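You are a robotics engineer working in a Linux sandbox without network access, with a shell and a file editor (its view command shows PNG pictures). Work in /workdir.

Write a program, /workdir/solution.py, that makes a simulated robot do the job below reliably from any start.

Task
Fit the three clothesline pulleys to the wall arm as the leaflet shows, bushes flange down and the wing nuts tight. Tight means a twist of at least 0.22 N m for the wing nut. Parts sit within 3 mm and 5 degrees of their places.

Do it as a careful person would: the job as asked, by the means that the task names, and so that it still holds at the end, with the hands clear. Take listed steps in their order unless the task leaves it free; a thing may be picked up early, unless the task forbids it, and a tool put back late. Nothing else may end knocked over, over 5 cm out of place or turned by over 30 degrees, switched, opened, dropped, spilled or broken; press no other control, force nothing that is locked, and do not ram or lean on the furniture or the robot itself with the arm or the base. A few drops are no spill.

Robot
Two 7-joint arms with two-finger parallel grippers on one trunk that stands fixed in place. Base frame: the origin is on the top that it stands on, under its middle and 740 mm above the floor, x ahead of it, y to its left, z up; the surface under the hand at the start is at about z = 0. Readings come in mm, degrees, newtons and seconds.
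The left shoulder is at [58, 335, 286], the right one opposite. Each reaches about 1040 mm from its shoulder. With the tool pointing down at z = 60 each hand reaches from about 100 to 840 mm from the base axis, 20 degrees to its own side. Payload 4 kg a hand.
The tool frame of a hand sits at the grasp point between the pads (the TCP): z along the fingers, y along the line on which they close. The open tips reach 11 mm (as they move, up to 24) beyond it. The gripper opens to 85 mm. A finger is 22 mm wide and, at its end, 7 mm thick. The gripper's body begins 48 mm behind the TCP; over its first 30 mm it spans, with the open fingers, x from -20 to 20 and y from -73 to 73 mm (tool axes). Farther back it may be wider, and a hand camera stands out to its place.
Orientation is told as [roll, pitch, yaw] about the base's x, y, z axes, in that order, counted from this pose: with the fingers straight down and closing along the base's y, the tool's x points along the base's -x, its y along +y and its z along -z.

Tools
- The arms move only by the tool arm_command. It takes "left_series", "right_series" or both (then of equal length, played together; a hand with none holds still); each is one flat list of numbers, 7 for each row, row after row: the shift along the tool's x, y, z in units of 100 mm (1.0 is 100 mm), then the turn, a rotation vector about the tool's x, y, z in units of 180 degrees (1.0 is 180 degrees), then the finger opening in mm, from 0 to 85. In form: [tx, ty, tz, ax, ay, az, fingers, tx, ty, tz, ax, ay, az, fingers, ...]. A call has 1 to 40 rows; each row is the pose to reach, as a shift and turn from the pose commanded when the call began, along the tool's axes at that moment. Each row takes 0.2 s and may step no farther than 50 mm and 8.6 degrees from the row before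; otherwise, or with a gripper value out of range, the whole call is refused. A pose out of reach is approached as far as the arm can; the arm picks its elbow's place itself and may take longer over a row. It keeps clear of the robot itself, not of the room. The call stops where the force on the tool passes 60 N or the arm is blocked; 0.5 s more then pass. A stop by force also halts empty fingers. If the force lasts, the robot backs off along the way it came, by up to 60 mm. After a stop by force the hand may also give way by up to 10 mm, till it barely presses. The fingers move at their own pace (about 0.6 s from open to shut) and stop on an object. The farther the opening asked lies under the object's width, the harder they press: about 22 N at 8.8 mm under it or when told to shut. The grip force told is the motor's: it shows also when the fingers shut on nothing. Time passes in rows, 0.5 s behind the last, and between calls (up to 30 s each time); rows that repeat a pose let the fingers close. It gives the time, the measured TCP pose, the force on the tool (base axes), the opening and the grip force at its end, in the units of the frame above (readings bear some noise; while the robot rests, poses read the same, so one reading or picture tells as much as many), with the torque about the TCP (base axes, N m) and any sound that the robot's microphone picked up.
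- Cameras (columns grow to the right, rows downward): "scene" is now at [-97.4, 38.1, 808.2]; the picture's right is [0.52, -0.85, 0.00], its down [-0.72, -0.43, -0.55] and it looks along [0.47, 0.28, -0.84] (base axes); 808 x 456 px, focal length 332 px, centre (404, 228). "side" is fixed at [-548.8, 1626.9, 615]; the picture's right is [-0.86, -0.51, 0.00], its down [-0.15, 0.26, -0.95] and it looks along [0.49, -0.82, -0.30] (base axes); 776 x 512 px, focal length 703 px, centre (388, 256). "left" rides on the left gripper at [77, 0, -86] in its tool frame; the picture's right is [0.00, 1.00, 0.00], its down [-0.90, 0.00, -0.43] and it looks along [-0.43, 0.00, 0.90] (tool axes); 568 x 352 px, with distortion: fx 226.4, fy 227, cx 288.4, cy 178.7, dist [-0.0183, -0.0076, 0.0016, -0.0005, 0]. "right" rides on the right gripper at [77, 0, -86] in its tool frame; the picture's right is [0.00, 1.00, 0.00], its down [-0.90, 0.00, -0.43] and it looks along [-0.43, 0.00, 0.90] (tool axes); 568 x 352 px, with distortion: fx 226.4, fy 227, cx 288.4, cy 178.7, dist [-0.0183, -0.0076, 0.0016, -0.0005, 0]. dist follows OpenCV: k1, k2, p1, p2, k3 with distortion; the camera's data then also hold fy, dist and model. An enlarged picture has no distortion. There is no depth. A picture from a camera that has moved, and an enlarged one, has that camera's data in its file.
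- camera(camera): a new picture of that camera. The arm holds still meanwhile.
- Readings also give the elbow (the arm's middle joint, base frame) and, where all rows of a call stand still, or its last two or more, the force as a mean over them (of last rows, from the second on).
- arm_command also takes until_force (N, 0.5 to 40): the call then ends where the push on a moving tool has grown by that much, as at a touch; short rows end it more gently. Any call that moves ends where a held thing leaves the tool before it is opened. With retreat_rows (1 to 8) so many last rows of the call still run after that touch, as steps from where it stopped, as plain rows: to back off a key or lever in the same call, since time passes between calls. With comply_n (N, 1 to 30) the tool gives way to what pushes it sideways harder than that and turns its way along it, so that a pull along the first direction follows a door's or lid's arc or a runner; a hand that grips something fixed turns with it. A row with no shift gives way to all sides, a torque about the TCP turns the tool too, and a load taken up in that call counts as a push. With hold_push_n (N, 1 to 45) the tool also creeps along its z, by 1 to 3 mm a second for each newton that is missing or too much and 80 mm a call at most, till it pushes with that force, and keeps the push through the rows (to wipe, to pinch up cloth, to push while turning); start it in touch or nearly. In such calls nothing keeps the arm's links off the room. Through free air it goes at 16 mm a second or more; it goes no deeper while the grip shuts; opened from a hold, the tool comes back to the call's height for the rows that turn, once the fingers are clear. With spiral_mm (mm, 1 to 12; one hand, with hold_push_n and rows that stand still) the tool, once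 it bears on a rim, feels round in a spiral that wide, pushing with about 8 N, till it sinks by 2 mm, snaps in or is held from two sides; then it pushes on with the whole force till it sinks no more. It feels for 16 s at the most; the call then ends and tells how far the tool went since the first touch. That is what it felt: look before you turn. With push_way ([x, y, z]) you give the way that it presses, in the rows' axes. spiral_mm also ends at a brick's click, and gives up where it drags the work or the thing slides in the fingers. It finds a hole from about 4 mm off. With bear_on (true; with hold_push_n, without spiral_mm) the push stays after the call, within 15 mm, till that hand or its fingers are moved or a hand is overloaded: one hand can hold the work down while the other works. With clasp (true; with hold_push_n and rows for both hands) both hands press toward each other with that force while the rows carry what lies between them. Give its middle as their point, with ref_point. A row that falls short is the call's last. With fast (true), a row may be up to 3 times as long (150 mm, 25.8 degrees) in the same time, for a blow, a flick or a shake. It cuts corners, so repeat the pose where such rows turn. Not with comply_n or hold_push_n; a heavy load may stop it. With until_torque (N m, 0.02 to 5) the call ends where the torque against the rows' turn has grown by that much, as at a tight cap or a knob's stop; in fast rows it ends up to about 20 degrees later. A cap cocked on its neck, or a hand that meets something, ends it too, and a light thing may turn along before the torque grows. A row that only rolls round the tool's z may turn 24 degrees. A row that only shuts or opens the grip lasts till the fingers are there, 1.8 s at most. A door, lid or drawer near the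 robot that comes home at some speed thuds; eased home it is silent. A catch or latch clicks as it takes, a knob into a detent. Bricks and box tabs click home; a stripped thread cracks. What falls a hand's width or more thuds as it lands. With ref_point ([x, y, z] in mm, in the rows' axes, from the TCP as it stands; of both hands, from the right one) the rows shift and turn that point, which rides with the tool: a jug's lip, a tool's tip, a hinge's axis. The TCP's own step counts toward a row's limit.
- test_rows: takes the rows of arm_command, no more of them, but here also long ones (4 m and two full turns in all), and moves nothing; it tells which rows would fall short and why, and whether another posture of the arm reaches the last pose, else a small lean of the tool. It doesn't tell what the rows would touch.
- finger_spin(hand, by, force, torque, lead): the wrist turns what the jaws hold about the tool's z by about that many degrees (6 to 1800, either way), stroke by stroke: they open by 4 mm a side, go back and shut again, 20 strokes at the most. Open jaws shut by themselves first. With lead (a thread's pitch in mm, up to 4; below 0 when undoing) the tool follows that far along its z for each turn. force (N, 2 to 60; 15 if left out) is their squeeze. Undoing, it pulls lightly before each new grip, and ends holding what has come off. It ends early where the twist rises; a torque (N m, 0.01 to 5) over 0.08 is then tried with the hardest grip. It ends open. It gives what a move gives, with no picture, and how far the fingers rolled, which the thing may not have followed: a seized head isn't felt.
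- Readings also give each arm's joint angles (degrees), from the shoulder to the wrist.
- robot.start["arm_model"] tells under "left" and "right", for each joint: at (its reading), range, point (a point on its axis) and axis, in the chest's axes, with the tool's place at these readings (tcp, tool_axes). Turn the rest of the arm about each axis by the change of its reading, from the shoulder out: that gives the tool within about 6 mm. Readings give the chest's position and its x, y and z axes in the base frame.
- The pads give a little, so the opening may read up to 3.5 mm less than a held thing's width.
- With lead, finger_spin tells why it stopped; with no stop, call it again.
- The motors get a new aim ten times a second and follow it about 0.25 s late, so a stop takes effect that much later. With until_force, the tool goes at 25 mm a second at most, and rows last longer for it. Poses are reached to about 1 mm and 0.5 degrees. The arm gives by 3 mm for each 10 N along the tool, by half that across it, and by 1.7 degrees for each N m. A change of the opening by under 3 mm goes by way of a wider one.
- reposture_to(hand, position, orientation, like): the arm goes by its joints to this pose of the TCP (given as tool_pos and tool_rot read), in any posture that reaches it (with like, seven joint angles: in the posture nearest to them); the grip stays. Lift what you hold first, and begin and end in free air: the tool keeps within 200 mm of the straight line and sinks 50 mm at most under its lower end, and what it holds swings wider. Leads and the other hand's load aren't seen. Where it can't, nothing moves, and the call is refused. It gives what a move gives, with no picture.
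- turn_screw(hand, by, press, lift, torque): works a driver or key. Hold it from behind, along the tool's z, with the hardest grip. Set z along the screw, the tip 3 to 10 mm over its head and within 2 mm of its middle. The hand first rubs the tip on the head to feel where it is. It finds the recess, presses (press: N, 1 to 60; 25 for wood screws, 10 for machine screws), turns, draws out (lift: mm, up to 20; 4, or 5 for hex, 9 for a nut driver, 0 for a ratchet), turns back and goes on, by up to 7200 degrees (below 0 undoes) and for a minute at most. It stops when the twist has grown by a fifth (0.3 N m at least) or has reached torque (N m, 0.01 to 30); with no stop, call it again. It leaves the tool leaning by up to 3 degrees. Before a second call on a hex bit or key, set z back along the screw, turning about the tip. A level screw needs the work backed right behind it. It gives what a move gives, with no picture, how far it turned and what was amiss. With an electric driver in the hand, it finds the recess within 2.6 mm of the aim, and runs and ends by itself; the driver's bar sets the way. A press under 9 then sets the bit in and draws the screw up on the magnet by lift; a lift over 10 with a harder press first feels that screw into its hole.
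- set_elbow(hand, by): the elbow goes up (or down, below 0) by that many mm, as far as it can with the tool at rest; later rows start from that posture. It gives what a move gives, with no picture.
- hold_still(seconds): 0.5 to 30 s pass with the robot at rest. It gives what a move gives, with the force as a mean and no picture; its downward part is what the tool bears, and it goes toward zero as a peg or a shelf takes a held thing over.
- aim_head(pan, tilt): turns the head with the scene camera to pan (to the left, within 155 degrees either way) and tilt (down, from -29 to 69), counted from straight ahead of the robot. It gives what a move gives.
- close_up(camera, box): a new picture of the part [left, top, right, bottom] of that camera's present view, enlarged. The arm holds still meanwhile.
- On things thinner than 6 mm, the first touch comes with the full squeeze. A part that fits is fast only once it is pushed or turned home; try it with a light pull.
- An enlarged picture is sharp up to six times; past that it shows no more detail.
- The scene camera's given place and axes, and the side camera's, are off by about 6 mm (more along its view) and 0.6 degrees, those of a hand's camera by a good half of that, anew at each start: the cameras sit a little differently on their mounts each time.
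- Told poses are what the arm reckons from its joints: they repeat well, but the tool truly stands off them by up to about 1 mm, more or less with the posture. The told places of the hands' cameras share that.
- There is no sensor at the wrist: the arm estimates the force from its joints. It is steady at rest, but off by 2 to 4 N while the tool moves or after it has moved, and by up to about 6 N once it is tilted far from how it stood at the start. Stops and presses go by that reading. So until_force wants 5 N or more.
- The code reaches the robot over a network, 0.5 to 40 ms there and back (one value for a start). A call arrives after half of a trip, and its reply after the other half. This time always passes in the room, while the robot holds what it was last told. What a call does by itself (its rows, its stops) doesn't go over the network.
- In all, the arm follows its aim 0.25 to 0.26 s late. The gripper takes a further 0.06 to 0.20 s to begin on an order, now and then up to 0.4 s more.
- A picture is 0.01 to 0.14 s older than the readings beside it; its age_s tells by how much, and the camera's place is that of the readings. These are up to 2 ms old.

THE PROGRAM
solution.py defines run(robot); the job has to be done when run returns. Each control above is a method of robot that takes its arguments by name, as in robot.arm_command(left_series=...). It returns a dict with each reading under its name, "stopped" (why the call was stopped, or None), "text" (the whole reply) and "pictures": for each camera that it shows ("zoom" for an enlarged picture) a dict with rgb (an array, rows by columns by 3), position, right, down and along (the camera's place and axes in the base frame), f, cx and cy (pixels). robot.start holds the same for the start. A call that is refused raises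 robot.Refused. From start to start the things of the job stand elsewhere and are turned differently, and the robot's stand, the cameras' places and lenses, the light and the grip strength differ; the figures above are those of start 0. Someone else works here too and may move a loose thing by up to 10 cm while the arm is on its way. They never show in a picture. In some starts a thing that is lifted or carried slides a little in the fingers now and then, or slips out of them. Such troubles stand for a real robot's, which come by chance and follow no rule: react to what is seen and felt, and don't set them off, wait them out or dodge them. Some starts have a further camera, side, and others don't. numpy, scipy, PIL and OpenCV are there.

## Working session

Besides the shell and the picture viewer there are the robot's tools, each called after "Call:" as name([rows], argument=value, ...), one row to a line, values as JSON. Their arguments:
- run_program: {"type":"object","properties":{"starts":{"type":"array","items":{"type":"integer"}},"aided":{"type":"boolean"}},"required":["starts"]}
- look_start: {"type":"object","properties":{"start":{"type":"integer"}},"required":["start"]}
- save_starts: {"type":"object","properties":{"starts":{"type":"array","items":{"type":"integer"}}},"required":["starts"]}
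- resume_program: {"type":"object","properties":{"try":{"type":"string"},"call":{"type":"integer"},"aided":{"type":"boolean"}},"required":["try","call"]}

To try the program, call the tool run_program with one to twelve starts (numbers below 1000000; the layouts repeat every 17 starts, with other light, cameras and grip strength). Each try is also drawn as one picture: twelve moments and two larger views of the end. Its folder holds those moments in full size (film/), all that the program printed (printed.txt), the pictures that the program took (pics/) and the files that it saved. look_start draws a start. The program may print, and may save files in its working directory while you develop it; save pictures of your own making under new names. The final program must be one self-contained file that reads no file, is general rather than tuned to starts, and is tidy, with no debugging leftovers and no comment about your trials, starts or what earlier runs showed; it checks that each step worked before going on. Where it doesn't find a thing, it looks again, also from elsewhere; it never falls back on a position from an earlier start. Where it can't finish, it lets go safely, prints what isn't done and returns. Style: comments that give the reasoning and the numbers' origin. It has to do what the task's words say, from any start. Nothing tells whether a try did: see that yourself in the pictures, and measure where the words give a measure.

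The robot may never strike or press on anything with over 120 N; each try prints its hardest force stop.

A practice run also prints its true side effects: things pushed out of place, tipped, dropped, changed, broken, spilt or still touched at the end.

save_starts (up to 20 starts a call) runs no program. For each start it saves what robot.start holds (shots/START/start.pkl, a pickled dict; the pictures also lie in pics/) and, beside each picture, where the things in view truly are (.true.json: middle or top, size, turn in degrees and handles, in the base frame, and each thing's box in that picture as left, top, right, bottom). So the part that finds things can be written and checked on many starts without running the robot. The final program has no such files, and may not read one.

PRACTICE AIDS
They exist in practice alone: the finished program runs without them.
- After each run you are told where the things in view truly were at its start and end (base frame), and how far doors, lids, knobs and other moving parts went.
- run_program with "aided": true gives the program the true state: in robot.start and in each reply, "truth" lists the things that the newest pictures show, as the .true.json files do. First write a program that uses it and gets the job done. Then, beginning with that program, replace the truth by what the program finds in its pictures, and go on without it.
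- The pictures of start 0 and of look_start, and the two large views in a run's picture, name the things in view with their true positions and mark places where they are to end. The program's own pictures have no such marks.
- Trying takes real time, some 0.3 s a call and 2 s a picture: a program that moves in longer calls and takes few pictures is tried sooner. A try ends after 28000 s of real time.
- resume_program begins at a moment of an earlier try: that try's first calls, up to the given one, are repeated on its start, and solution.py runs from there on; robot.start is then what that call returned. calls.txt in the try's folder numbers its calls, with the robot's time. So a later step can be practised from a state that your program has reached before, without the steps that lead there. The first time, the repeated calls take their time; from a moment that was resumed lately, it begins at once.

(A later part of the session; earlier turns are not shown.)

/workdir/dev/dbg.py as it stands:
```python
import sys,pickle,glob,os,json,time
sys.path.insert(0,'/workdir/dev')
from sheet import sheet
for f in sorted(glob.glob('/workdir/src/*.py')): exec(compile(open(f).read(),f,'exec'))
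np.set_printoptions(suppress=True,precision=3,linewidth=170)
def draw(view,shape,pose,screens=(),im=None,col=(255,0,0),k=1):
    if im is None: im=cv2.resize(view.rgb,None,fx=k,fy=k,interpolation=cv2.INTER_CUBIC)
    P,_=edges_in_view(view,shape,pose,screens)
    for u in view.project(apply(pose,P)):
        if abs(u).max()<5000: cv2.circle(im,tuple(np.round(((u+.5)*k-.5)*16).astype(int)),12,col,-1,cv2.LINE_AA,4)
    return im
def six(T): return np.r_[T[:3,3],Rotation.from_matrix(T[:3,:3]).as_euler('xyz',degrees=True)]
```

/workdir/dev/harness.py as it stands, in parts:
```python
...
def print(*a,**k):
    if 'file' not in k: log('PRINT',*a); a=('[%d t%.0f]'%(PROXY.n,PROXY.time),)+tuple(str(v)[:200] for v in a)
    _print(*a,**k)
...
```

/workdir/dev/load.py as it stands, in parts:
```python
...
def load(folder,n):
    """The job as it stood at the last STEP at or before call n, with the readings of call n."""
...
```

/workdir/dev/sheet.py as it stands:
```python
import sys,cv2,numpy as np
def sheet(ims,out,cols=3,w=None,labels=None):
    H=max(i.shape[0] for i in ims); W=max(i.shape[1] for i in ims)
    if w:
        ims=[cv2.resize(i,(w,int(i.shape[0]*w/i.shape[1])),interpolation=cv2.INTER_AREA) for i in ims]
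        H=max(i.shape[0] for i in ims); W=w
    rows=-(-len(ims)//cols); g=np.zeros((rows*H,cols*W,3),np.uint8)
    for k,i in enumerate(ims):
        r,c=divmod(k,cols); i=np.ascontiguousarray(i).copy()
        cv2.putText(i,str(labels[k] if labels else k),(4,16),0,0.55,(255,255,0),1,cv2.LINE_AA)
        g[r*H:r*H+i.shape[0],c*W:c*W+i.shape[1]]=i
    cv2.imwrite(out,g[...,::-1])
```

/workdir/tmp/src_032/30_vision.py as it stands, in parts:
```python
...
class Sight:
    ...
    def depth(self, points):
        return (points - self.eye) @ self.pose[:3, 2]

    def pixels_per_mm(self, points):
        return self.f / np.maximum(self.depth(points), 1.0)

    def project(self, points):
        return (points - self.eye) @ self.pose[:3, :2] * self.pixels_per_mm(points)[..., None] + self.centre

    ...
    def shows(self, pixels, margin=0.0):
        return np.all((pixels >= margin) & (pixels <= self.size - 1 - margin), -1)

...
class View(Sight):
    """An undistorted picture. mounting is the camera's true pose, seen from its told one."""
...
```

```bash
cd /workdir && cat src/90_job.py
```

```text
# ---------------------------------------------------------------------------
# The job.
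# ---------------------------------------------------------------------------

# The hand leans only where it could not reach otherwise, or to stand up a part that has tumbled.
LEANS = (0, -5, 5, -10, 10, -17, 17, -25, 25, -33, 33, -40)
STUD_LEAN, MOST_LEAN = 26, 63
RELAY_COST = 30.0   # seconds for putting a part down and taking it anew
SET_BACK = 45.0     # so far back, a held part does not hide the stud from the hand's camera
DRAW_OUT = 50.0     # enough to clear the trunk for a part that lies as far under it as it can
MOST_SLIDE = 42.0   # the wall arm has to end within 50 mm of where it stood
HUB_WIDTH = 18.0
PASS_WINGS = 56.0   # the opening at which the fingers go round the 41 mm wings
STROKE = 210.0      # a half turn, and the play of the wings between the pads
TIGHT = 0.4         # N m: the 0.22 that is asked for, and three times the measurement's noise

# A way of holding a part and, if it is to be put down, the axes that it is to have then.
Way = namedtuple("Way", "arm load cost rest", defaults=[None])


def tool_poses(place, load, most_lean=MOST_LEAN):
    """The tool's poses with its load at the place, for each turn that leaves the part the same."""
    poses = [place @ upright(0, 0, 0, yaw) @ inverse(load.pose) for yaw in load.kind.yaws()]
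    return [pose for pose in poses if angle_between(pose[:3, 2], -Z) < most_lean]


def cost_table(stances, ways, goals):
    return np.array([[cheapest(stances(way.arm, way.load, goal)) for way in ways] for goal in goals])


class Planner:
    """Works out where and how the hands can work. It moves nothing."""

    def __init__(self, world, mover):
        self.world, self.mover = world, mover

    def way_out(self, part):
        """The way by which a part that lies against the trunk is drawn out before it can be lifted; else 0."""
        gap, outward = off_trunk(apply(part.pose, part.kind.shape.corners))
        return DRAW_OUT * outward * (gap < ROOM_GAP + 4 and self.world.stud_through(part) is None)

    def pick_stances(self, arm, load, part):
        way_out, routes = self.way_out(part), []
        for pose in tool_poses(part.pose, load):
            # The open fingers can pass the part only square to the line on which they close.
            aside = way_out - pose[:3, 1] * (pose[:3, 1] @ way_out)
            hover, *passed = descent(shifted(pose, aside), hand_balls(load.opening()))
            routes.append([hover, pose, shifted(pose, aside / 2), *passed])
        clutter = self.world.clutter_solids(but_part=part, but_stud=self.world.stud_through(part))
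        return self.mover.stances(arm, routes, load.opening(), clutter)

    def stud_stances(self, arm, load, index):
        kind, stud = load.kind, self.world.stud(index, load.kind.seat_z)
        carried, routes = carried_balls(load.opening(), load), []
        for yaw in range(0, 180, 15) if kind is NUTS else [0]:
            for pose in tool_poses(stud @ upright(0, 0, 0, yaw), load, STUD_LEAN):
                routes.append(descent(pose, carried, SET_BACK))
                if kind is NUTS:  # it gets a quarter turn before it is let go
                    routes[-1] += [turned_about(pose, stud[:3, 3], angle * Z) for angle in (-45, -90)]
        return self.mover.stances(arm, routes, load.opening(), self.world.clutter_solids(but_stud=index), load)

    def table_stances(self, arm, load, rest, near, suits):
        """Stances for putting the load down in the open, with the axes of the rest, as suits(part) wants."""
        world, kind = self.world, load.kind
        spots = apply(world.table, grid(50, (TABLE_HALF[0] - 100) * X, (TABLE_HALF[1] - 100) * Y))
        balls = np.c_[spots + 15 * Z, np.full(len(spots), kind.radius())]
        free = np.minimum(gaps(balls, world.clutter_solids() + world.room_solids()) - 40,
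                          ball_gaps(balls, TRUNK_BALLS) - 80)
        spots = sorted(spots[free > 0], key=lambda spot: length(spot - (near + world.wall_arm[:3, 3]) / 2))
        bearings = range(0, 360 if rest[2, 2] < 0.99 else kind.period or 1, 45)
        carried = carried_balls(load.opening(), load)
        for spot, bearing in itertools.product(spots[:60], bearings):
            place = kind.lying(turn(bearing * Z) @ rest, spot)
            routes = [descent(pose, carried) for pose in tool_poses(place, load, MOST_LEAN + 10)]
            found = self.mover.stances(arm, routes, load.opening(), world.clutter_solids(), load)
            if cheapest(found) < 5 and suits(Part(kind, place)):
                return found
        return []

    def turning_stances(self, arms, index, shift=0 * X):
        """Stances whose pose is the end of a stroke, and whose hover is above its beginning."""
        world = replace(self.world, wall_arm=shifted(self.world.wall_arm, shift))
        routes = []
        for yaw in range(0, 360, 15):
            # The tips stay clear of the guard, and well below the hub's top at 11 mm.
            end = world.stud(index, NUT_TIGHT_Z + 3.5 + tip_reach(HUB_WIDTH)) @ frame(axes=turn(yaw * Z) @ FINGERS_DOWN)
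            stroke = [end @ upright(0, 0, 0, -angle) for angle in np.linspace(0, STROKE, 9)]
            routes.append([hover_over(stroke[-1], hand_balls(PASS_WINGS)), *stroke])
        return [stance._replace(cost=2 * stance.cost) for arm in arms
                for stance in self.mover.stances(arm, routes, PASS_WINGS, world.clutter_solids(but_stud=index))]

    def best_shift(self):
        """The shift of the wall arm that best lets the hands turn the nuts that are left."""
        def worst_cost(shift):
            return max(cheapest(self.turning_stances(self.mover.arms, index, shift))
                       for index in set(range(3)) - self.world.tight)

        def drawback(shift):
            # It should still do if the wall arm is then seen to be 5 mm short of there.
            return length(shift) / 5 + worst_cost(shift) * 2 / 3 + worst_cost(shift - 5 * unit(shift)) / 3

        def is_free(shift):
            rim = apply(self.world.wall_arm, [*(grid(15, 165 * X, 30 * Y) - 20 * X), *(grid(15, 45 * Y) - 180 * X)])
            balls = np.c_[rim + shift + 10 * Z, np.full(len(rim), 10)]
            others = self.world.room_solids() + [part.solid() for part in self.world.loose]
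            return min(gaps(balls, others).min(), ball_gaps(balls, TRUNK_BALLS).min()) > 0

        if worst_cost(0 * X) < 15:
            return 0 * X
        shifts = [shift for shift in grid(10, 40 * X, 40 * Y)
                  if length(shift) > 15 and length(self.world.slid + shift) < MOST_SLIDE and is_free(shift)]
        return min([0 * X, *shifts], key=drawback)

    def deck_stances(self, shift):
        """Stances for sliding the wall arm. The fingers take the deck halfway between two studs."""
        routes = []
        for x, yaw in itertools.product((-52, 52), (0, 180)):
            pose = self.world.wall_arm @ upright(x, 0, 3 + tip_reach(54), yaw) @ frame(axes=FINGERS_DOWN)
            routes.append(descent(pose, hand_balls(76.0)) + descent(shifted(pose, shift), hand_balls(76.0)))
        return [stance for arm in self.mover.arms
                for stance in self.mover.stances(arm, routes, 76.0, [part.solid() for part in self.world.loose])]

    def pairing(self, kind):
        """Pairs the standing parts with the studs. Returns the easiest pair as (part, stud, way to
        take it, way to fit it), or None. If the two ways differ, the part is put down between."""
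        parts, studs = [part for part in self.world.of_kind(kind) if part.stands()], self.world.lacking(kind)
        if not parts:
            return None
        for leans in (LEANS[:1], LEANS):
            loads = {lean: kind.grip(kind.holds[0], lean) for lean in leans}
            ways = [Way(arm, load, 0.04 * lean ** 2 + self.mover.switch_cost(arm))
                    for arm in self.mover.arms for lean, load in loads.items() if load]
            extra = np.array([way.cost for way in ways])
            taking, fitting = cost_table(self.pick_stances, ways, parts), cost_table(self.stud_stances, ways, studs)
            relaying = (1 - np.eye(len(ways))) * (RELAY_COST + extra)
            # For each part, stud, way to take and way to fit.
            costs = (taking + extra)[:, None, :, None] + fitting[:, None] + relaying
            best = costs.min((2, 3))
            pairs = list(zip(*linear_sum_assignment(best)))
            if max(best[pair] for pair in pairs) < 10:
                break
        k, m = min(pairs, key=lambda pair: best[pair])
        take, fit = np.unravel_index(costs[k, m].argmin(), costs.shape[2:])
        return (parts[k], studs[m], ways[take], ways[fit]) if best[k, m] < IMPOSSIBLE else None

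    def ways(self, part, load, cost, rest):
        ways = [Way(arm, load, cost + cheapest(self.pick_stances(arm, load, part)) + self.mover.switch_cost(arm), rest)
                for arm in self.mover.arms]
        return [way for way in ways if way.cost < IMPOSSIBLE]

    def regrips(self, part, rest):
        """The ways to take the part, as it lies, so that it can be left to lie with the axes of the rest."""
        kind, ways = part.kind, []
        for hold, lean in itertools.product(kind.holds, range(-180, 180, 6)):
            wrist = turn(hold.yaw * Z) @ turn(lean * Y) @ Z  # the way to it, in the part's frame
            axes = rest
            if rest is kind.rests[0]:  # where the hand would lean by over 25 degrees, the part's slack helps
                slack = np.clip(lean - np.clip(lean, -25, 25), -kind.slack, kind.slack)
                axes = tipped(-slack, -hold.yaw)
            ups = [max((lie[2] @ turn(yaw * Z) for yaw in kind.yaws()), key=wrist.dot)
                   for lie in (part.pose[:3, :3], axes)]
            leans = np.array([angle_between(up, wrist) for up in ups])
            load = leans.max() < MOST_LEAN and kind.grip(hold, lean, ups)
            if load:
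                ways += self.ways(part, load, leans @ leans / 200 + 10 * (hold is not kind.holds[0]), axes)
        return ways

    def pinches(self, part, leans):
        """The ways to take the part, at these leans, wherever the pads would face each other on it."""
        points, ways = apply(part.pose, part.kind.shape.filling()), []
        foot, height = np.r_[points.mean(0)[:2], points[:, 2].min() + TIP_GAP], np.ptp(points[:, 2])
        sidelong = any(leans) or self.way_out(part).any()
        yaws = range(0, 180, 15) if part.kind.period or 1 < tilt(part.pose) < 179 else [0]
        for yaw, lean, aside, share in itertools.product(yaws, leans, span(21, 7), (0, 0.5)):
            axes = turn(yaw * Z) @ turn(lean * Y)
            tips = foot + turn(yaw * Z) @ (aside, 0, share * height + PAD_HALF_WIDTH * abs(axes[2, 0]))
            local = (points - tips) @ axes
            between = local[(np.abs(local[:, 0]) < PAD_HALF_WIDTH) & (local[:, 2] > 0)]
            if len(between) < 50:
                continue
            first, last = (between[side * between[:, 1] > (side * between[:, 1]).max() - 2].mean(0) for side in (-1, 1))
            width, skew, middle = np.ptp(between[:, 1]) + 1, angle_between(last - first, Y), (first + last)[1] / 2
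            # 25 degrees lie well within the pads' friction. The palm is 48 mm behind the TCP.
            if skew > 25 or width + FINGER_SPARE > 85 or local[:, 2].max() > tip_reach(width) + 44:
                continue
            # Fingers that come sidelong pass more of the part than they then hold.
            if sidelong and np.abs(local[:, 1] - middle).max() > (width + FINGER_SPARE) / 2 - 2:
                continue
            cost = skew / 3 + abs(aside) / 2 + 8 * share + lean ** 2 / 200
            for way_round in (0, 180):
                tool = frame(tips + axes @ (0, middle, tip_reach(width)), axes @ turn(way_round * Z) @ FINGERS_DOWN)
                ways += self.ways(part, Load(part.kind, inverse(tool) @ part.pose, width), cost, part.pose[:3, :3])
        return ways


class Job:
    def __init__(self, robot):
        link = Link(robot)
        self.world = World()
        self.arms = [Arm(link, "left"), Arm(link, "right")]
        self.mover = Mover(self.world, self.arms)
        self.survey = Survey(link, self.world, self.mover)
        self.planner = Planner(self.world, self.mover)

    # --- Handling parts ---

    def pick(self, way, part):
        arm, load, name = way.arm, way.load, part.kind.name
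        if not arm.camera.calibrated:
            self.survey.calibrate(arm)

        def look(arm):
            self.survey.refit_loose(arm, part)
            self.survey.scan(arm)

        arm.set_fingers(load.opening())
        stance = self.mover.approach(lambda: self.planner.pick_stances(arm, load, part), look)
        beside = shifted(stance.pose, (stance.hover - stance.pose)[:3, 3] * (1, 1, 0) + 2 * Z)
        if arm.feel(stance.hover, beside, stance.pose) and length((arm.pose() - stance.pose)[:3, 3]) > 4:
            self.world.wall_arm_sure = False
            self.survey.lose(part)
            raise Trouble(f"the fingers met something on their way to the {name}")
        # A part that lies awkwardly may well turn in the closing fingers; it is only to be put down.
        if not arm.close_on(load.width) and (way.rest is None or arm.opening() < 3):
            self.survey.lose(part)
            raise Trouble(f"the fingers did not close on the {name}")
        self.world.loose.remove(part)
        arm.load = replace(load)
        if apart(beside, stance.pose) > 3:
            arm.move(beside, stride=5.0)
        self.mover.rise(arm)

    def let_go(self, arm):
        arm.release()
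        self.mover.rise(arm)

    def put_down(self, arm, rest=None, suits=bool):
        """Puts the held part on a free spot: with the axes of the rest, or else as it hangs."""
        kind, near = arm.load.kind, arm.aim[:3, 3]
        if rest is None:
            rest = kind.rests[0] if tilt(arm.held().pose) < 25 else arm.held().pose[:3, :3]

        def look(arm):
            self.survey.scan(arm)
            with suppress(Trouble):  # however it sits, the table is found by touch
                self.survey.refit_load(arm)

        stance = self.mover.approach(lambda: self.planner.table_stances(arm, arm.load, rest, near, suits), look)
        if not arm.feel(stance.hover, shifted(stance.pose, 6 * Z)):
            arm.feel(shifted(stance.pose, -1.5 * Z), stride=2.5)
        if arm.pose()[2, 3] > stance.pose[2, 3] + 20:
            raise Trouble(f"the {kind.name} met something above the table")
        pose = stance.pose @ arm.load.pose
        if tilt(pose) < kind.slack + 5:
            pose = kind.lying(levelled(pose)[:3, :3], apply(pose, kind.shape.middle))
        self.world.loose.append(Part(kind, pose))
        self.let_go(arm)

    def rescue(self, part):
        """Brings a part that lies awkwardly a step nearer to standing in the open; tells whether it can.

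        The part is stood up if one grip will do for that. Else it is laid on its side where the next
        grip will, or just taken out into the open.
        """
        planner, (standing, on_side) = self.planner, part.kind.rests[:2]
        plans = ((partial(planner.regrips, part, standing), bool),
                 (partial(planner.regrips, part, on_side), lambda placed: planner.regrips(placed, standing)),
                 (partial(planner.pinches, part, [0]), bool),
                 (partial(planner.pinches, part, [-50, -35, -20, 20, 35, 50]), bool))
        for ways, suits in plans:
            for way in sorted(ways(), key=lambda way: way.cost)[:3]:
                if planner.table_stances(way.arm, way.load, way.rest, part.middle(), suits):
                    self.pick(way, part)
                    self.put_down(way.arm, way.rest, suits)
                    return True
        return False

    def mount(self, arm, index):
        """Puts the held part on the stud."""
        kind, world = arm.load.kind, self.world

        def look(arm):
            self.survey.refit_wall_arm(arm, index)
            self.survey.refit_load(arm)

        for _ in range(3):
            stance = self.mover.approach(lambda: self.planner.stud_stances(arm, arm.load, index), look)
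            entry = shifted(stance.pose, Z * (STUD_TOP_Z + 4 - kind.seat_z))
            world.unchecked.add(index)
            arm.move(hover_over(stance.pose, arm.carried_balls()), entry, stride=10.0)
            arm.settle()
            arm.feel(entry, shifted(stance.pose, -1.5 * Z), stride=2.5)
            if arm.held().pose[2, 3] < kind.seat_z + 1.8:
                break
            self.mover.rise(arm)
        else:
            raise Trouble(f"the {kind.name} does not go onto the stud")
        arm.load = None  # it is the stud's now, whatever happens next
        if kind is NUTS:
            arm.swing(world.stud(index)[:3, 3], -90)
        self.let_go(arm)
        if not self.survey.inspect_stud(arm, index):
            self.survey.lose(Part(kind, world.stud(index)))
            raise Trouble(f"the {kind.name} is not seen on its stud")

    def check_stud(self, index):
        """Takes a look at a stud on which a part may have come to sit."""
        kind = self.world.next_kind(index)
        loads = filter(None, (kind.grip(kind.holds[0], lean) for lean in (0, -20, 20)))
        stances = [stance for load, arm in itertools.product(loads, self.arms) if arm.camera.calibrated
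                   for stance in self.planner.stud_stances(arm, load, index)]
        self.world.unchecked.discard(index)
        arm = self.mover.travel(stances).arm
        arm.set_fingers(85)
        self.survey.inspect_stud(arm, index)

    def fit_one(self, kind):
        world = self.world
        self.survey.search(kind)
        if world.unchecked or any(self.rescue(part) for part in world.of_kind(kind) if not part.stands()):
            return
        if kind is NUTS and self.shift_wall_arm():
            return
        pair = self.planner.pairing(kind)
        if pair is None:
            if not any(self.rescue(part) for part in world.of_kind(kind) if part.stands()):
                # The record may be wrong about what is in the way.
                world.loose, world.wall_arm_sure = [], False
                self.survey.lose(Part(kind, world.wall_arm))
                raise Trouble(f"no {kind.name} can be brought to a stud")
            return
        part, index, taker, fitter = pair
        self.pick(taker, part)
        if fitter is taker:
            self.mount(taker.arm, index)
        else:
            self.put_down(taker.arm, kind.rests[0],
                          lambda placed: cheapest(self.planner.pick_stances(fitter.arm, fitter.load, placed)) < 4)

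    # --- Tightening ---

    def shift_wall_arm(self):
        """Slides the wall arm a little if a stud is too near the robot or the leaflet for turning
        a nut on it. Tells whether it did."""
        shift = self.planner.best_shift()
        if not shift.any():
            return False
        stance = self.mover.travel(self.planner.deck_stances(shift))
        arm, self.world.wall_arm_sure = stance.arm, False
        arm.set_fingers(76.0)
        if arm.feel(stance.hover, stance.pose) or not arm.close_on(54):
            raise Trouble("the fingers did not close on the wall arm")
        self.world.slid = self.world.slid + shift
        arm.move(shifted(arm.aim, shift), stride=3.0)
        self.let_go(arm)
        return True

    def twist(self, arm, stroke, idle):
        """Turns the gripped nut by the stroke at the most and lets go; returns the angle and the last twist.

        The torque reading is off by up to 0.5 N m and wanders as the arm moves; idle is about what
        it reads with no load. The true twist is what it drops by as the fingers open.
        """
        start = heading(arm.aim[:3, 0])

        def turned():
            return wrapped(start - heading(arm.aim[:3, 0]) - 90) + 90

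        # Pressed down with about 10 N, the light wall arm holds on to the table rather than turn along.
        arm.move(shifted(arm.aim, -4.5 * Z))
        if arm.roll(stroke, until_torque=0.25):
            arm.move(shifted(arm.aim, -4.5 * Z))  # the stop has ended the push
            # The hub may slip for 25 degrees before the pads meet the wings.
            torques = [idle]
            while len(torques) <= 12 and turned() < stroke and np.mean(torques[-2:]) < idle + TIGHT + 0.15:
                arm.roll(3)
                torques.append(arm.torque())
        loaded = arm.torque()
        arm.release()
        return turned(), loaded - arm.torque()

    def tighten(self, index):
        """Runs the nut down by half turns. It is held by its hub with the wings across the
        pads, whose edges then drive the wings; held by its tips it would slip at 0.2 N m."""
        world, nut = self.world, self.world.fitted[index][-1]
        if self.shift_wall_arm():
            return
        best = min(self.planner.turning_stances(self.arms, index), key=self.mover.effort, default=None)
        if best is None:
            raise Trouble("no hand can turn the wing nut")
        arm = best.arm
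        if not arm.camera.calibrated:
            self.survey.calibrate(arm)
        arm.set_fingers(PASS_WINGS)
        end = self.mover.approach(lambda: self.planner.turning_stances([arm], index),
                                  lambda _: self.survey.follow_nut(arm, index, 90)).pose
        seat, idle = world.stud(index, NUT_TIGHT_Z), []

        def before_end(axis):
            return heading(axis) - heading(end[:3, 1])

        # The nut has about 13 half turns to go, and some strokes end early.
        for _ in range(30):
            pose = world.stud(index) @ nut.pose
            # Each stroke draws the light wall arm into line with the hand. If the hand followed
            # every picture, the camera's error of up to 2 mm would walk the wall arm away.
            offset = (pose - seat)[:3, 3]
            offset[:2] -= unit(offset[:2]) * min(length(offset[:2]), 2.5)
            now = wrapped(before_end(arm.aim[:3, 1]) - 105) + 105
            if arm.feel(shifted(end, offset) @ upright(0, 0, 0, -now)):
                self.survey.doubt_nut(index, "the fingers met something beside the wing nut")
            # A stroke under 50 degrees could not tighten. The closing pads push the wings into line.
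            stroke = min((before_end(pose[:3, 0]) - 50) % 180 + 50, STROKE)
            idle.append(arm.torque())
            arm.roll(now - stroke)
            if not arm.close_on(HUB_WIDTH):
                self.survey.doubt_nut(index, "the fingers did not close on the wing nut's hub")
            turned, twist = self.twist(arm, stroke, np.mean(idle))
            nut.pose = upright(0, 0, -PITCH * turned / 360, -turned) @ nut.pose
            self.survey.follow_nut(arm, index, 45)
            if twist > TIGHT:
                if nut.pose[2, 3] > NUT_TIGHT_Z + 3:
                    self.survey.doubt_nut(index, "the wing nut sticks above its seat")
                world.tight.add(index)
                world.wall_arm_sure = False  # the last twist may have turned it
                return
        raise Trouble("the wing nut does not get tight")

    # --- The order of things ---

    def free_hand(self, arm):
        """Lets go of all but a carried part, and comes up."""
        if arm.has_lost_load():
            self.survey.lose(arm.held())
            arm.load = None
        if not arm.load and arm.fingers == 0:
            self.let_go(arm)
        self.mover.rise(arm)

    def next_step(self):
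        """What is to be done next, or None if the job is done."""
        world = self.world
        if world.table is None:
            return self.survey.find_room
        if world.doubt > HAND_ERROR:
            return self.survey.measure_leaflet
        if len(world.tight) == 3:
            return None
        if not world.wall_arm_sure:
            return self.survey.measure_wall_arm
        steps = [partial(self.put_down, arm) for arm in self.arms if arm.load]
        steps += [partial(self.check_stud, index) for index in world.unchecked]
        steps += [partial(self.tighten, index) for index in set(range(3)) - set(world.lacking(NUTS)) - world.tight]
        steps += [partial(self.fit_one, kind) for kind in KINDS if world.lacking(kind)]
        return steps[0]

    def work(self):
        """Takes one step after another: about 25 if nothing goes wrong."""
        troubles = 0
        for _ in range(90):
            try:
                for arm in self.arms:
                    self.free_hand(arm)
                step = self.next_step()
                if step is None:
                    return
                step()
            except Trouble as trouble:
                troubles += 1
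                if troubles > 25:
                    print(f"Giving up: {trouble}.")
                    return
                print(f"Trying anew: {trouble}.")
                self.mover.shun_last()

    def withdraw(self, arm):
        """Puts down what the hand may still hold, and takes it well clear of the work."""
        for _ in range(3):
            with suppress(Trouble):
                self.free_hand(arm)
                if arm.load:
                    self.put_down(arm)
                break
            self.mover.shun_last()
        with suppress(Trouble):
            if arm.load:  # no free spot could be reached, so it is set down where it is
                arm.feel(shifted(arm.aim, -arm.aim[2, 3] * Z))
                self.let_go(arm)
        with suppress(Trouble):
            if arm.aim[2, 3] < 2 * HOVER_Z:
                self.mover.travel(self.mover.airy_stances(arm, (280, 400), [0]))

    def report(self):
        undone = [f"{kind.name} on stud {index + 1}" for kind in KINDS for index in self.world.lacking(kind)]
        undone += [f"tightening stud {index + 1}" for index in range(3) if index not in self.world.tight]
        print("Not done: " + ", ".join(undone) + "." if undone else "All three pulleys are fitted and tight.")


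def run(robot):
    job = Job(robot)
    job.work()
    for arm in job.arms:
        job.withdraw(arm)
    job.report()
```

```bash
cd /workdir && cat dev/load.py; echo ------; cat dev/scans.py; echo -----; cat dev/harness.py; echo ----; cat dev/resume.py; echo; ls runs/032_start129/pics | head -12; cat runs/032_start129/pics/$(ls runs/032_start129/pics | grep json | sed -n 12p)
```

```text
from scans import *
class Still:
    class Refused(Exception): pass
    def __init__(s,start): s.start=start
def load(folder,n):
    """The job as it stood at the last STEP at or before call n, with the readings of call n."""
    k=int(folder.split('start')[-1]); start=pickle.load(open(f'shots/{k%17}/start.pkl','rb'))
    m,st=[r for r in records(folder+'/states.pkl') if r[0]<=n][-1]
    job=Job(Still(start))
    for line in open(folder+'/calls.jsonl'):
        c=json.loads(line)
        if c['n']<=n: job.arms[0].link.readings.update(c['r'])
    up=lambda p:p and (Load(KINDS[p[0]],p[1],p[2]) if p[2] else Part(KINDS[p[0]],p[1]))
    vars(job.world).update(st['world']); job.world.loose=[up(p) for p in st['loose']]; job.world.fitted=[[up(p) for p in f] for f in st['fitted']]
    job.survey.promise=st['promise']; job.survey.astray={KINDS[k] for k in st['astray']}
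    for a,s in zip(job.arms,st['arms']):
        a.camera.mounting,a.camera.calibrated,a.fingers,a.load=s[0],s[1],s[2],up(s[3]); a.aim=a.pose()
    return job
------
from dbg import *
NAMES={'bush':'flanged bush','sheave':'pulley sheave','guard':'line guard','wing nut':'wing nut'}
def records(path):
    out=[]
    with open(path,'rb') as f:
        while True:
            try: out.append(pickle.load(f))
            except EOFError: return out
def picture(folder,n):
    calls=[int(l.split()[0]) for l in open(folder+'/calls.txt') if 'close_up' in l]
    files=sorted(glob.glob(folder+'/pics/*_zoom.png'),key=lambda p:int(os.path.basename(p).split('_')[0]))
    p=files[len(files)-len(calls)+calls.index(n)] if len(files)<=len(calls) else files[calls.index(n)]
    j=json.load(open(p[:-3]+'json')); j['rgb']=cv2.imread(p)[...,::-1].copy(); return j
def view_of(folder,rec):
    v=View(picture(folder,rec['n']),rec['mounting']); v.blocked=cv2.imdecode(rec['blocked'],0); return v
def all_scans(pattern='runs/015_*'):
    return [(f,r) for f in sorted(glob.glob(pattern)) for r in records(f+'/scans.pkl')]
if __name__=='__main__':
    S=all_scans(); print(len(S))
    ims=[]
    for f in sorted({f for f,_ in S}):
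        rs=[r for g,r in S if g==f]
        print(f,len(rs),[r['n'] for r in rs][:20])
        ims.append(view_of(f,rs[0]).rgb)
    cv2.imwrite('tmp/scans.png',np.vstack([np.hstack(ims[k:k+2]) for k in range(0,6,2)])[...,::-1])
-----


# ======== development harness ========
import json, time, traceback, pickle, sys
np.set_printoptions(suppress=True, precision=2, linewidth=200)
_LOG = []
_T0 = time.time()
def six(T): return np.r_[T[:3,3],Rotation.from_matrix(T[:3,:3]).as_euler('xyz',degrees=True)].round(2)
def log(*a):
    with open('log.txt','a') as f: print(*a,file=f)
class Proxy:
    def __init__(s,robot): s._r=robot; s.start=robot.start; s.Refused=robot.Refused; s.n=0; s.truth=robot.start.get('truth'); s.time=0
    def __getattr__(s,name):
        def call(**k):
            t=time.time()
            try: r=getattr(s._r,name)(**k)
            except s.Refused as e:
                log('   REFUSED',name,{a:b for a,b in k.items() if 'series' not in a},e); raise
            s.n+=1; s.time=r.get('time_s',s.time)
            h=k.get('hand') or ('left' if 'left_series' in k else 'right' if 'right_series' in k else None)
            if r.get('truth') is not None: s.truth=r['truth']
            rec={a:b for a,b in r.items() if a not in('pictures','text')}
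            with open('calls.jsonl','a') as f: print(json.dumps(dict(n=s.n,name=name,args=k,r=rec),default=lambda o:np.asarray(o).tolist()),file=f)
            if h:
                extra={a:b for a,b in r.items() if a not in('text','truth','pictures','stopped','time_s') and not a.startswith(('left_','right_','chest','head'))}
                log('   %d t%.0f'%(s.n,s.time),name[:6],h[0],len(k.get(h+'_series',[]))//7,{a:b for a,b in k.items() if a.startswith(('until','hold','spiral'))} or '',r[h+'_tool_pos'],r[h+'_tool_rot'],'F',r[h+'_ft_force'],'T',r[h+'_torque'][2],'op',r[h+'_opening'],'q',np.round(r[h+'_joint angles']).astype(int),r['stopped'] or '',extra or '')
            elif name!='hold_still': log('   %d t%.0f'%(s.n,s.time),name,k)
            return r
        return call
NAMES={'bush':'flanged bush','sheave':'pulley sheave','guard':'line guard','wing nut':'wing nut'}
SHAPE_NAME={id(BUSH):'flanged bush',id(SHEAVE):'pulley sheave',id(GUARD):'line guard',id(NUT):'wing nut',id(STUD):'stud',id(WALL_ARM):'wall arm'}
def true_near(name,p):
    c=[t for t in (PROXY.truth or []) if t['name']==name]
    if not c: return ''
    t=min(c,key=lambda t:length(np.array(t['centre'][:2])-p[:2])); return 'true %s z%s yaw %s tilt %s'%(t['centre'][:2],t['foot_top_z'][0],t['yaw'],t['tilt'])
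_locate=locate
def locate(view,shape,pose,shifts,leeway,turns=(),screens=(),axes=np.eye(3)):
    t=time.process_time(); s,p=_locate(view,shape,pose,shifts,leeway,turns,screens,axes); name=SHAPE_NAME.get(id(shape),'wall arm')
    c=apply(p,[-22.5,0,0]) if name=='wall arm' else p[:3,3]
    if leeway is not LEANING: log('  locate',name,'%.2f'%s,np.r_[c,six(p)[3:]].round(1),'moved',(p-pose)[:3,3].round(1),true_near('wall arm' if name=='stud' else name,c),'%.1fs'%(time.process_time()-t))
    if leeway is LEANING: return s,p
    with open('locate.pkl','ab') as f:
        pickle.dump(dict(n=PROXY.n,name=name,pose=pose,shifts=shifts,leeway=leeway,turns=turns,axes=axes,result=(s,p),mounting=inverse(view.told)@view.pose,blocked=cv2.imencode('.png',view.blocked)[1],
            screens=[(SHAPE_NAME.get(id(a)) or 2*abs(a.solids[0].outline[:,0]).min()-.4,b) for a,b in screens]),f)
    return s,p
def short(v):
    if isinstance(v,Arm): return v.hand
    if isinstance(v,Load): return 'load(w%d lean %.0f)'%(v.width,180-tilt(v.pose))
    if isinstance(v,Part): return '%s%s tilt %.0f'%(v.kind.name,six(v.pose)[[0,1,2,5]].round(),tilt(v.pose))
    if isinstance(v,Kind): return v.name
    if isinstance(v,Stance): return 'stance(%s %s q%s cost %.1f)'%(v.arm.hand,six(v.pose).round(),v.joints.round(),v.cost)
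    if isinstance(v,np.ndarray): return str(six(v)) if v.shape==(4,4) else 'arr%s'%(v.shape,)
    if isinstance(v,list) and v and isinstance(v[0],Stance): return '%d stances'%len(v)
    if isinstance(v,(tuple,list)): return '('+', '.join(map(short,v[:5]))+')'
    if isinstance(v,float): return '%.2f'%v
    return '' if callable(v) or isinstance(v,Sight) else str(v)
def trace(owner,names):
    for name in names.split():
        f=getattr(owner,name) if owner else globals()[name]
        def g(*a,f=f,name=name,**k):
            if owner: log(name.upper(),*[short(v) for v in a[1:]])
            t=time.process_time(); r=f(*a,**k)
            if r is not None or not owner: log(' ',name,'->',short(r),'%.1fs'%(time.process_time()-t))
            return r
        if owner: setattr(owner,name,g)
        else: globals()[name]=g
trace(Job,'pick put_down mount tighten rescue check_stud twist'); trace(Mover,'travel make_room'); trace(Planner,'pairing best_shift')
trace(Survey,'find_room measure_leaflet measure_wall_arm scan search calibrate refit_load inspect_stud lose')
trace(None,'find_table find_leaflet find_decks identify find_leaning')
_print=print
def print(*a,**k):
    if 'file' not in k: log('PRINT',*a); a=('[%d t%.0f]'%(PROXY.n,PROXY.time),)+tuple(str(v)[:200] for v in a)
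    _print(*a,**k)
def state(job):
    w=job.world; pk=lambda p:p and (KINDS.index(p.kind),p.pose,getattr(p,'width',0))
    return dict(world={k:v for k,v in vars(w).items() if k not in('loose','fitted')},loose=[pk(p) for p in w.loose],fitted=[[pk(p) for p in f] for f in w.fitted],promise=job.survey.promise.copy(),astray=[KINDS.index(k) for k in job.survey.astray],
        arms=[(a.camera.mounting,a.camera.calibrated,a.fingers,pk(a.load),a.camera.on_hand,a.camera.first.f,a.camera.first.centre,a.camera.first.size) for a in job.arms])
_next=Job.next_step
def next_step(job):
    log('STEP at call',PROXY.n,'real %.0f cpu %.0f'%(time.time()-_T0,time.process_time()),[len(f) for f in job.world.fitted],[a.camera.mounting[:3,3].round(1) for a in job.arms],'loose',len(job.world.loose))
    with open('states.pkl','ab') as f: pickle.dump((PROXY.n,state(job)),f)
    if STOP(job): return None
    return _next(job)
Job.next_step=next_step
STOP=lambda job:False
_run=run
def run(robot):
    global PROXY
    PROXY=Proxy(robot)
    try: _run(PROXY)
    except Exception: log(traceback.format_exc()); print(traceback.format_exc()[-600:][:200]); _print(traceback.format_exc()[-500:])
    print('end real %.0f cpu %.0f'%(time.time()-_T0,time.process_time()))
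_contrasts=contrasts
def contrasts(view,table):
    if view.f<300:
        with open('scans.pkl','ab') as f: pickle.dump(dict(n=PROXY.n,mounting=inverse(view.told)@view.pose,blocked=cv2.imencode('.png',view.blocked)[1],table=table,truth=PROXY.truth),f)
    return _contrasts(view,table)
_likeliest=likeliest
def likeliest(view,contrast,kind,area,half):
    r=_likeliest(view,contrast,kind,area,half)
    if r[0]>.2: log('  clue',kind.name,'%.2f'%r[0],r[1][:2].round())
    return r
----

# ======== resume harness: rebuilds the record from the truth ========
_run2=run
SEEN={}
def collect(r):
    for t in r.get('truth') or []: SEEN[t['name'],round(t['centre'][0]),round(t['centre'][1])]=t
def run(robot):
    pics={}
    for cam in ('scene','left','right'):
        r=robot.camera(camera=cam); pics[cam]=r['pictures'][cam]; robot.start.update({k:v for k,v in r.items() if k!='pictures'}); collect(r)
    robot.start['pictures']=pics
    _run2(robot)
def find_room(self):
    w=self.world; views=[]
    for pan in (-50,50,0):
        views.append(self.head_view(pan)); collect(self.link.call('camera',camera='scene'))
    w.table=find_table(views)[1]
    one=lambda name:[t for t in SEEN.values() if t['name']==name][0]
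    t=one('wall arm'); w.wall_arm=upright(*t['centre'][:2],0,t['yaw'])@frame((22.5,0,0))
    w.leaflet=upright(569,150,0,0)@frame((-96,0,0))
    for index in range(3):
        on=[k for k,kind in enumerate(KINDS) for t in SEEN.values() if t['name']==NAMES[kind.name] and length(np.subtract(t['centre'][:2],w.stud(index)[:2,3]))<5]
        for kind in KINDS[:max(on,default=-1)+1]: w.fitted[index].append(Part(kind,upright(0,0,kind.seat_z)))
    self.astray.add(next(filter(w.lacking,KINDS))); self.expect_near(upright(*NEAR),120); log('RESUMED',[len(f) for f in w.fitted])
Survey.find_room=find_room
_first=[]
def STOP(job):
    n=sum(map(len,job.world.fitted))
    if n and not _first: _first.extend([n,PROXY.time,min(map(len,job.world.fitted))])
    return bool(_first) and (min(map(len,job.world.fitted))>_first[2] or PROXY.time>_first[1]+500)
NEAR=(60,330)

000_left.json
000_left.png
000_right.json
000_right.png
000_scene.json
000_scene.png
000_side.json
000_side.png
004_zoom.json
004_zoom.png
007_zoom.json
007_zoom.png
{"position": [417.5, 331.2, 464.2], "right": [-0.0019, -1.0, 0.0003], "down": [-0.9036, 0.0017, 0.4284], "along": [-0.4284, 0.0005, -0.9036], "f": 1344.4, "cx": 605.2, "cy": -25.2, "age_s": 0.094}
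```

```bash
cd /workdir && cat dev/dbg.py | head -20; cat > dev/t50.py <<'EOF'
from dbg import *
folder='runs/032_start129'
files=sorted(glob.glob(folder+'/pics/*_zoom.png'),key=lambda p:int(os.path.basename(p).split('_')[0]))
P=np.array([202,389,12.])
tiles=[];n=0
for p in files:
    j=json.load(open(p[:-3]+'json')); j['rgb']=cv2.imread(p)[...,::-1].copy()
    v=View(j)
    if v.depth(P)<30: continue
    px=v.project(P)
    if not v.shows(px,3): continue
    ppm=v.pixels_per_mm(P); r=int(55*ppm)
    crop=cv2.getRectSubPix(v.rgb,(2*r,2*r),tuple(map(float,px)))
    crop=cv2.resize(crop,(150,150),interpolation=cv2.INTER_CUBIC)
    num=os.path.basename(p).split('_')[0]
    cv2.putText(crop,'%s f%.0f %.2f'%(num,v.f,ppm),(2,12),0,.4,(255,255,0),1)
    tiles.append(crop); print(num,int(v.f),v.eye.round(),px.round(),round(ppm,2),end=' | ')
tiles=tiles[:63]
while len(tiles)%9: tiles.append(0*tiles[0])
cv2.imwrite('tmp/t50.png',np.vstack([np.hstack(tiles[k:k+9]) for k in range(0,len(tiles),9)])[...,::-1])
EOF
cd dev && PYTHONPATH=. true; cd /workdir && PYTHONPATH=dev python dev/t50.py | cut -c1-4500
```

```text
import sys,pickle,glob,os,json,time
sys.path.insert(0,'/workdir/dev')
from sheet import sheet
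for f in sorted(glob.glob('/workdir/src/*.py')): exec(compile(open(f).read(),f,'exec'))
np.set_printoptions(suppress=True,precision=3,linewidth=170)
def draw(view,shape,pose,screens=(),im=None,col=(255,0,0),k=1):
    if im is None: im=cv2.resize(view.rgb,None,fx=k,fy=k,interpolation=cv2.INTER_CUBIC)
    P,_=edges_in_view(view,shape,pose,screens)
    for u in view.project(apply(pose,P)):
        if abs(u).max()<5000: cv2.circle(im,tuple(np.round(((u+.5)*k-.5)*16).astype(int)),12,col,-1,cv2.LINE_AA,4)
    return im
def six(T): return np.r_[T[:3,3],Rotation.from_matrix(T[:3,:3]).as_euler('xyz',degrees=True)]Traceback (most recent call last):
  File "/workdir/dev/t50.py", line 1, in <module>
    from dbg import *
  File "/workdir/dev/dbg.py", line 3, in <module>
    from sheet import sheet
  File "/workdir/dev/sheet.py", line 1, in <module>
    import sys,cv2,numpy as np
ModuleNotFoundError: No module named 'cv2'
```

View /workdir/tmp/t50.png

```text
The path /workdir/tmp/t50.png does not exist. Please provide a valid path.
```

```bash
cd /workdir && which -a python python3; python3 -c "import cv2;print(cv2.__version__)"; echo $PYTHONPATH; python3 dev/t50.py | cut -c1-4500
```

```text
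/bin/python
/bin/python3
4.12.0
004 283 [-102.  -21.  797.] [225. 292.] 0.36 | 007 283 [-150.   60.  797.] [498. 215.] 0.33 | 009 283 [-107.   31.  797.] [355. 197.] 0.32 | 013 200 [522.  42. 464.] [536.  46.] 0.53 | 017 200 [320. 136. 464.] [326. 197.] 0.39 | 021 200 [418. 331. 464.] [266. 181.] 0.4 | 024 1340 [418. 331. 464.] [551. 263.] 2.68 | 026 1346 [418. 331. 464.] [277. 197.] 2.69 | 031 1348 [418. 331. 464.] [277. 203.] 2.69 | 038 200 [316. 130. 464.] [163. 119.] 0.46 | 047 200 [406. 848. 464.] [164. 226.] 0.36 | 051 200 [214. 619. 464.] [252. 178.] 0.4 | 059 200 [ 156. -284.  465.] [431. 264.] 0.32 | 065 200 [261. -12. 464.] [486.  92.] 0.49 | 070 200 [ 117. -138.  464.] [395. 246.] 0.34 | 078 200 [206. 621. 464.] [391. 118.] 0.46 | 083 200 [513. 193. 464.] [144. 152.] 0.43 | 089 200 [  45. -142.  464.] [ 85. 183.] 0.4 | 107 200 [-182.  268.  465.] [505.   8.] 0.56 | 114 200 [261. -11. 464.] [487.  90.] 0.49 | 129 200 [413.  15. 464.] [117. 152.] 0.43 | 134 200 [417. 331. 464.] [265. 180.] 0.4 | 145 200 [ 246. -104.  464.] [ 95. 162.] 0.42 | 151 200 [207. 622. 465.] [391. 118.] 0.46 | 157 200 [513. 468. 465.] [387. 178.] 0.4 | 170 200 [ 407. -186.  464.] [416. 256.] 0.33 | 174 200 [321. 526. 464.] [243. 154.] 0.43 | 179 200 [ 58.  80. 464.] [444. 115.] 0.46 | 191 200 [ 44. 805. 465.] [466. 153.] 0.42 | 206 200 [-134.  491.  304.] [ 48. 123.] 0.7 | 251 200 [316. 131. 464.] [162. 118.] 0.46 | 254 200 [417. 332. 464.] [264. 180.] 0.4 | 265 200 [ 117. -139.  465.] [394. 246.] 0.34 | 268 200 [513. 194. 464.] [144. 151.] 0.43 | 272 200 [245. 766. 464.] [440. 152.] 0.43 | 277 200 [307. 372. 464.] [341.  88.] 0.49 | 288 200 [207. 621. 304.] [441. 133.] 0.69 | 295 200 [ 483. -172.  464.] [245. 286.] 0.3 | 307 200 [246. 767. 465.] [440. 151.] 0.43 | 315 200 [-113. -266.  464.]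 [451. 267.] 0.32 | 323 200 [-219.  613.  464.] [49. 70.] 0.5 | 328 200 [-219.  613.  464.] [49. 70.] 0.5 | 334 200 [146. 564. 164.] [397. 156.] 0.96 | 355 200 [418. 331. 464.] [264. 180.] 0.4 | 366 200 [316. 130. 464.] [163. 120.] 0.46 | 372 200 [513. 469. 305.] [426. 216.] 0.56 | 386 200 [302. 265. 465.] [358. 115.] 0.46 | 390 200 [ 18. 952. 464.] [507. 181.] 0.4 | 403 200 [ 84. -80. 465.] [ 63. 110.] 0.47 | 418 200 [321. 526. 465.] [243. 154.] 0.42 | 422 200 [-219.  614.  465.] [50. 71.] 0.5 | 428 200 [321. 526. 464.] [243. 153.] 0.43 | 432 200 [417. 331. 464.] [266. 180.] 0.4 | 442 200 [377. 257. 464.] [193. 119.] 0.46 | 446 200 [ 156. -284.  464.] [430. 264.] 0.32 | 451 200 [377. 406. 464.] [337. 148.] 0.43 | 459 200 [ 58. 582. 464.] [189. 128.] 0.45 | 468 200 [-133.  491.  464.] [128. 112.] 0.46 | 474 200 [ 83. -81. 465.] [ 65. 112.] 0.47 | 478 200 [ 528. -397.  465.] [260. 328.] 0.26 | 481 200 [ 513. -192.  464.] [199. 282.] 0.3 | 487 200 [321. 526. 464.] [244. 153.] 0.43 | 490 200 [593.   9. 464.] [410. 241.] 0.34 | 495 200 [207. 622. 304.] [442. 134.] 0.69 | 501 200 [207. 622. 304.] [442. 134.] 0.69 | 506 200 [417. 331. 465.] [266. 181.] 0.4 | 516 200 [316. 130. 464.] [163. 119.] 0.46 | 524 200 [-48. 558. 465.] [158. 126.] 0.45 | 528 200 [229. 966. 464.] [325. 277.] 0.31 | 541 200 [ 156. -284.  464.] [429. 264.] 0.32 | 544 200 [513. 194. 464.] [143. 152.] 0.43 | 548 200 [ 83. -80. 464.] [ 63. 110.] 0.47 | 551 200 [ 520. -116.  464.] [ 19. 123.] 0.46 | 557 200 [ 84. -81. 464.] [ 63. 111.] 0.47 | 562 200 [264. 176. 464.] [245. 172.] 0.41 | 573 200 [284. 250. 465.] [215. 107.] 0.47 | 577 200 [377. 405. 464.] [338. 149.] 0.43 | 588 200 [520. 545. 464.] [292. 224.] 0.36 | 599 200 [ 509. -100.  465.] [ 75. 180.] 0.4 | 605 200 [-48. 558. 464.] [158. 126.] 0.45 | 609 200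 [ 512. -193.  465.] [199. 282.] 0.3 | 615 200 [ 84. -80. 464.] [ 62. 110.] 0.47 | 618 200 [ 58. 582. 465.] [188. 129.] 0.45 | 627 200 [321. 526. 464.] [244. 154.] 0.43 | 634 200 [-177.  108.  465.] [400. 225.] 0.36 | 640 200 [321. 526. 464.] [244. 154.] 0.43 | 643 200 [417. 331. 464.] [265. 180.] 0.4 | 653 200 [316. 130. 464.] [162. 120.] 0.46 | 656 200 [377. 406. 464.] [336. 149.] 0.43 | 669 200 [-61. 634. 464.] [238. 218.] 0.36 | 681 200 [ 508. -100.  465.] [ 74. 181.] 0.4 | 686 200 [ 512. -193.  465.] [199. 282.] 0.3 | 693 200 [ 83. -81. 465.] [ 64. 111.] 0.47 | 696 200 [513. 469. 304.] [427. 215.] 0.57 | 706 200 [251. 169. 464.] [383. 128.] 0.45 | 716 200 [528. 264. 464.] [373. 199.] 0.38 | 724 200 [321. 527. 464.] [243. 154.] 0.43 | 728 200 [321. 527. 464.] [243. 154.] 0.43 | 731 200 [416. 332. 464.] [265. 181.] 0.4 | 740 200 [317. 130. 464.] [163. 118.] 0.46 | 743 200 [377. 405. 464.] [337. 149.] 0.43 | 
```

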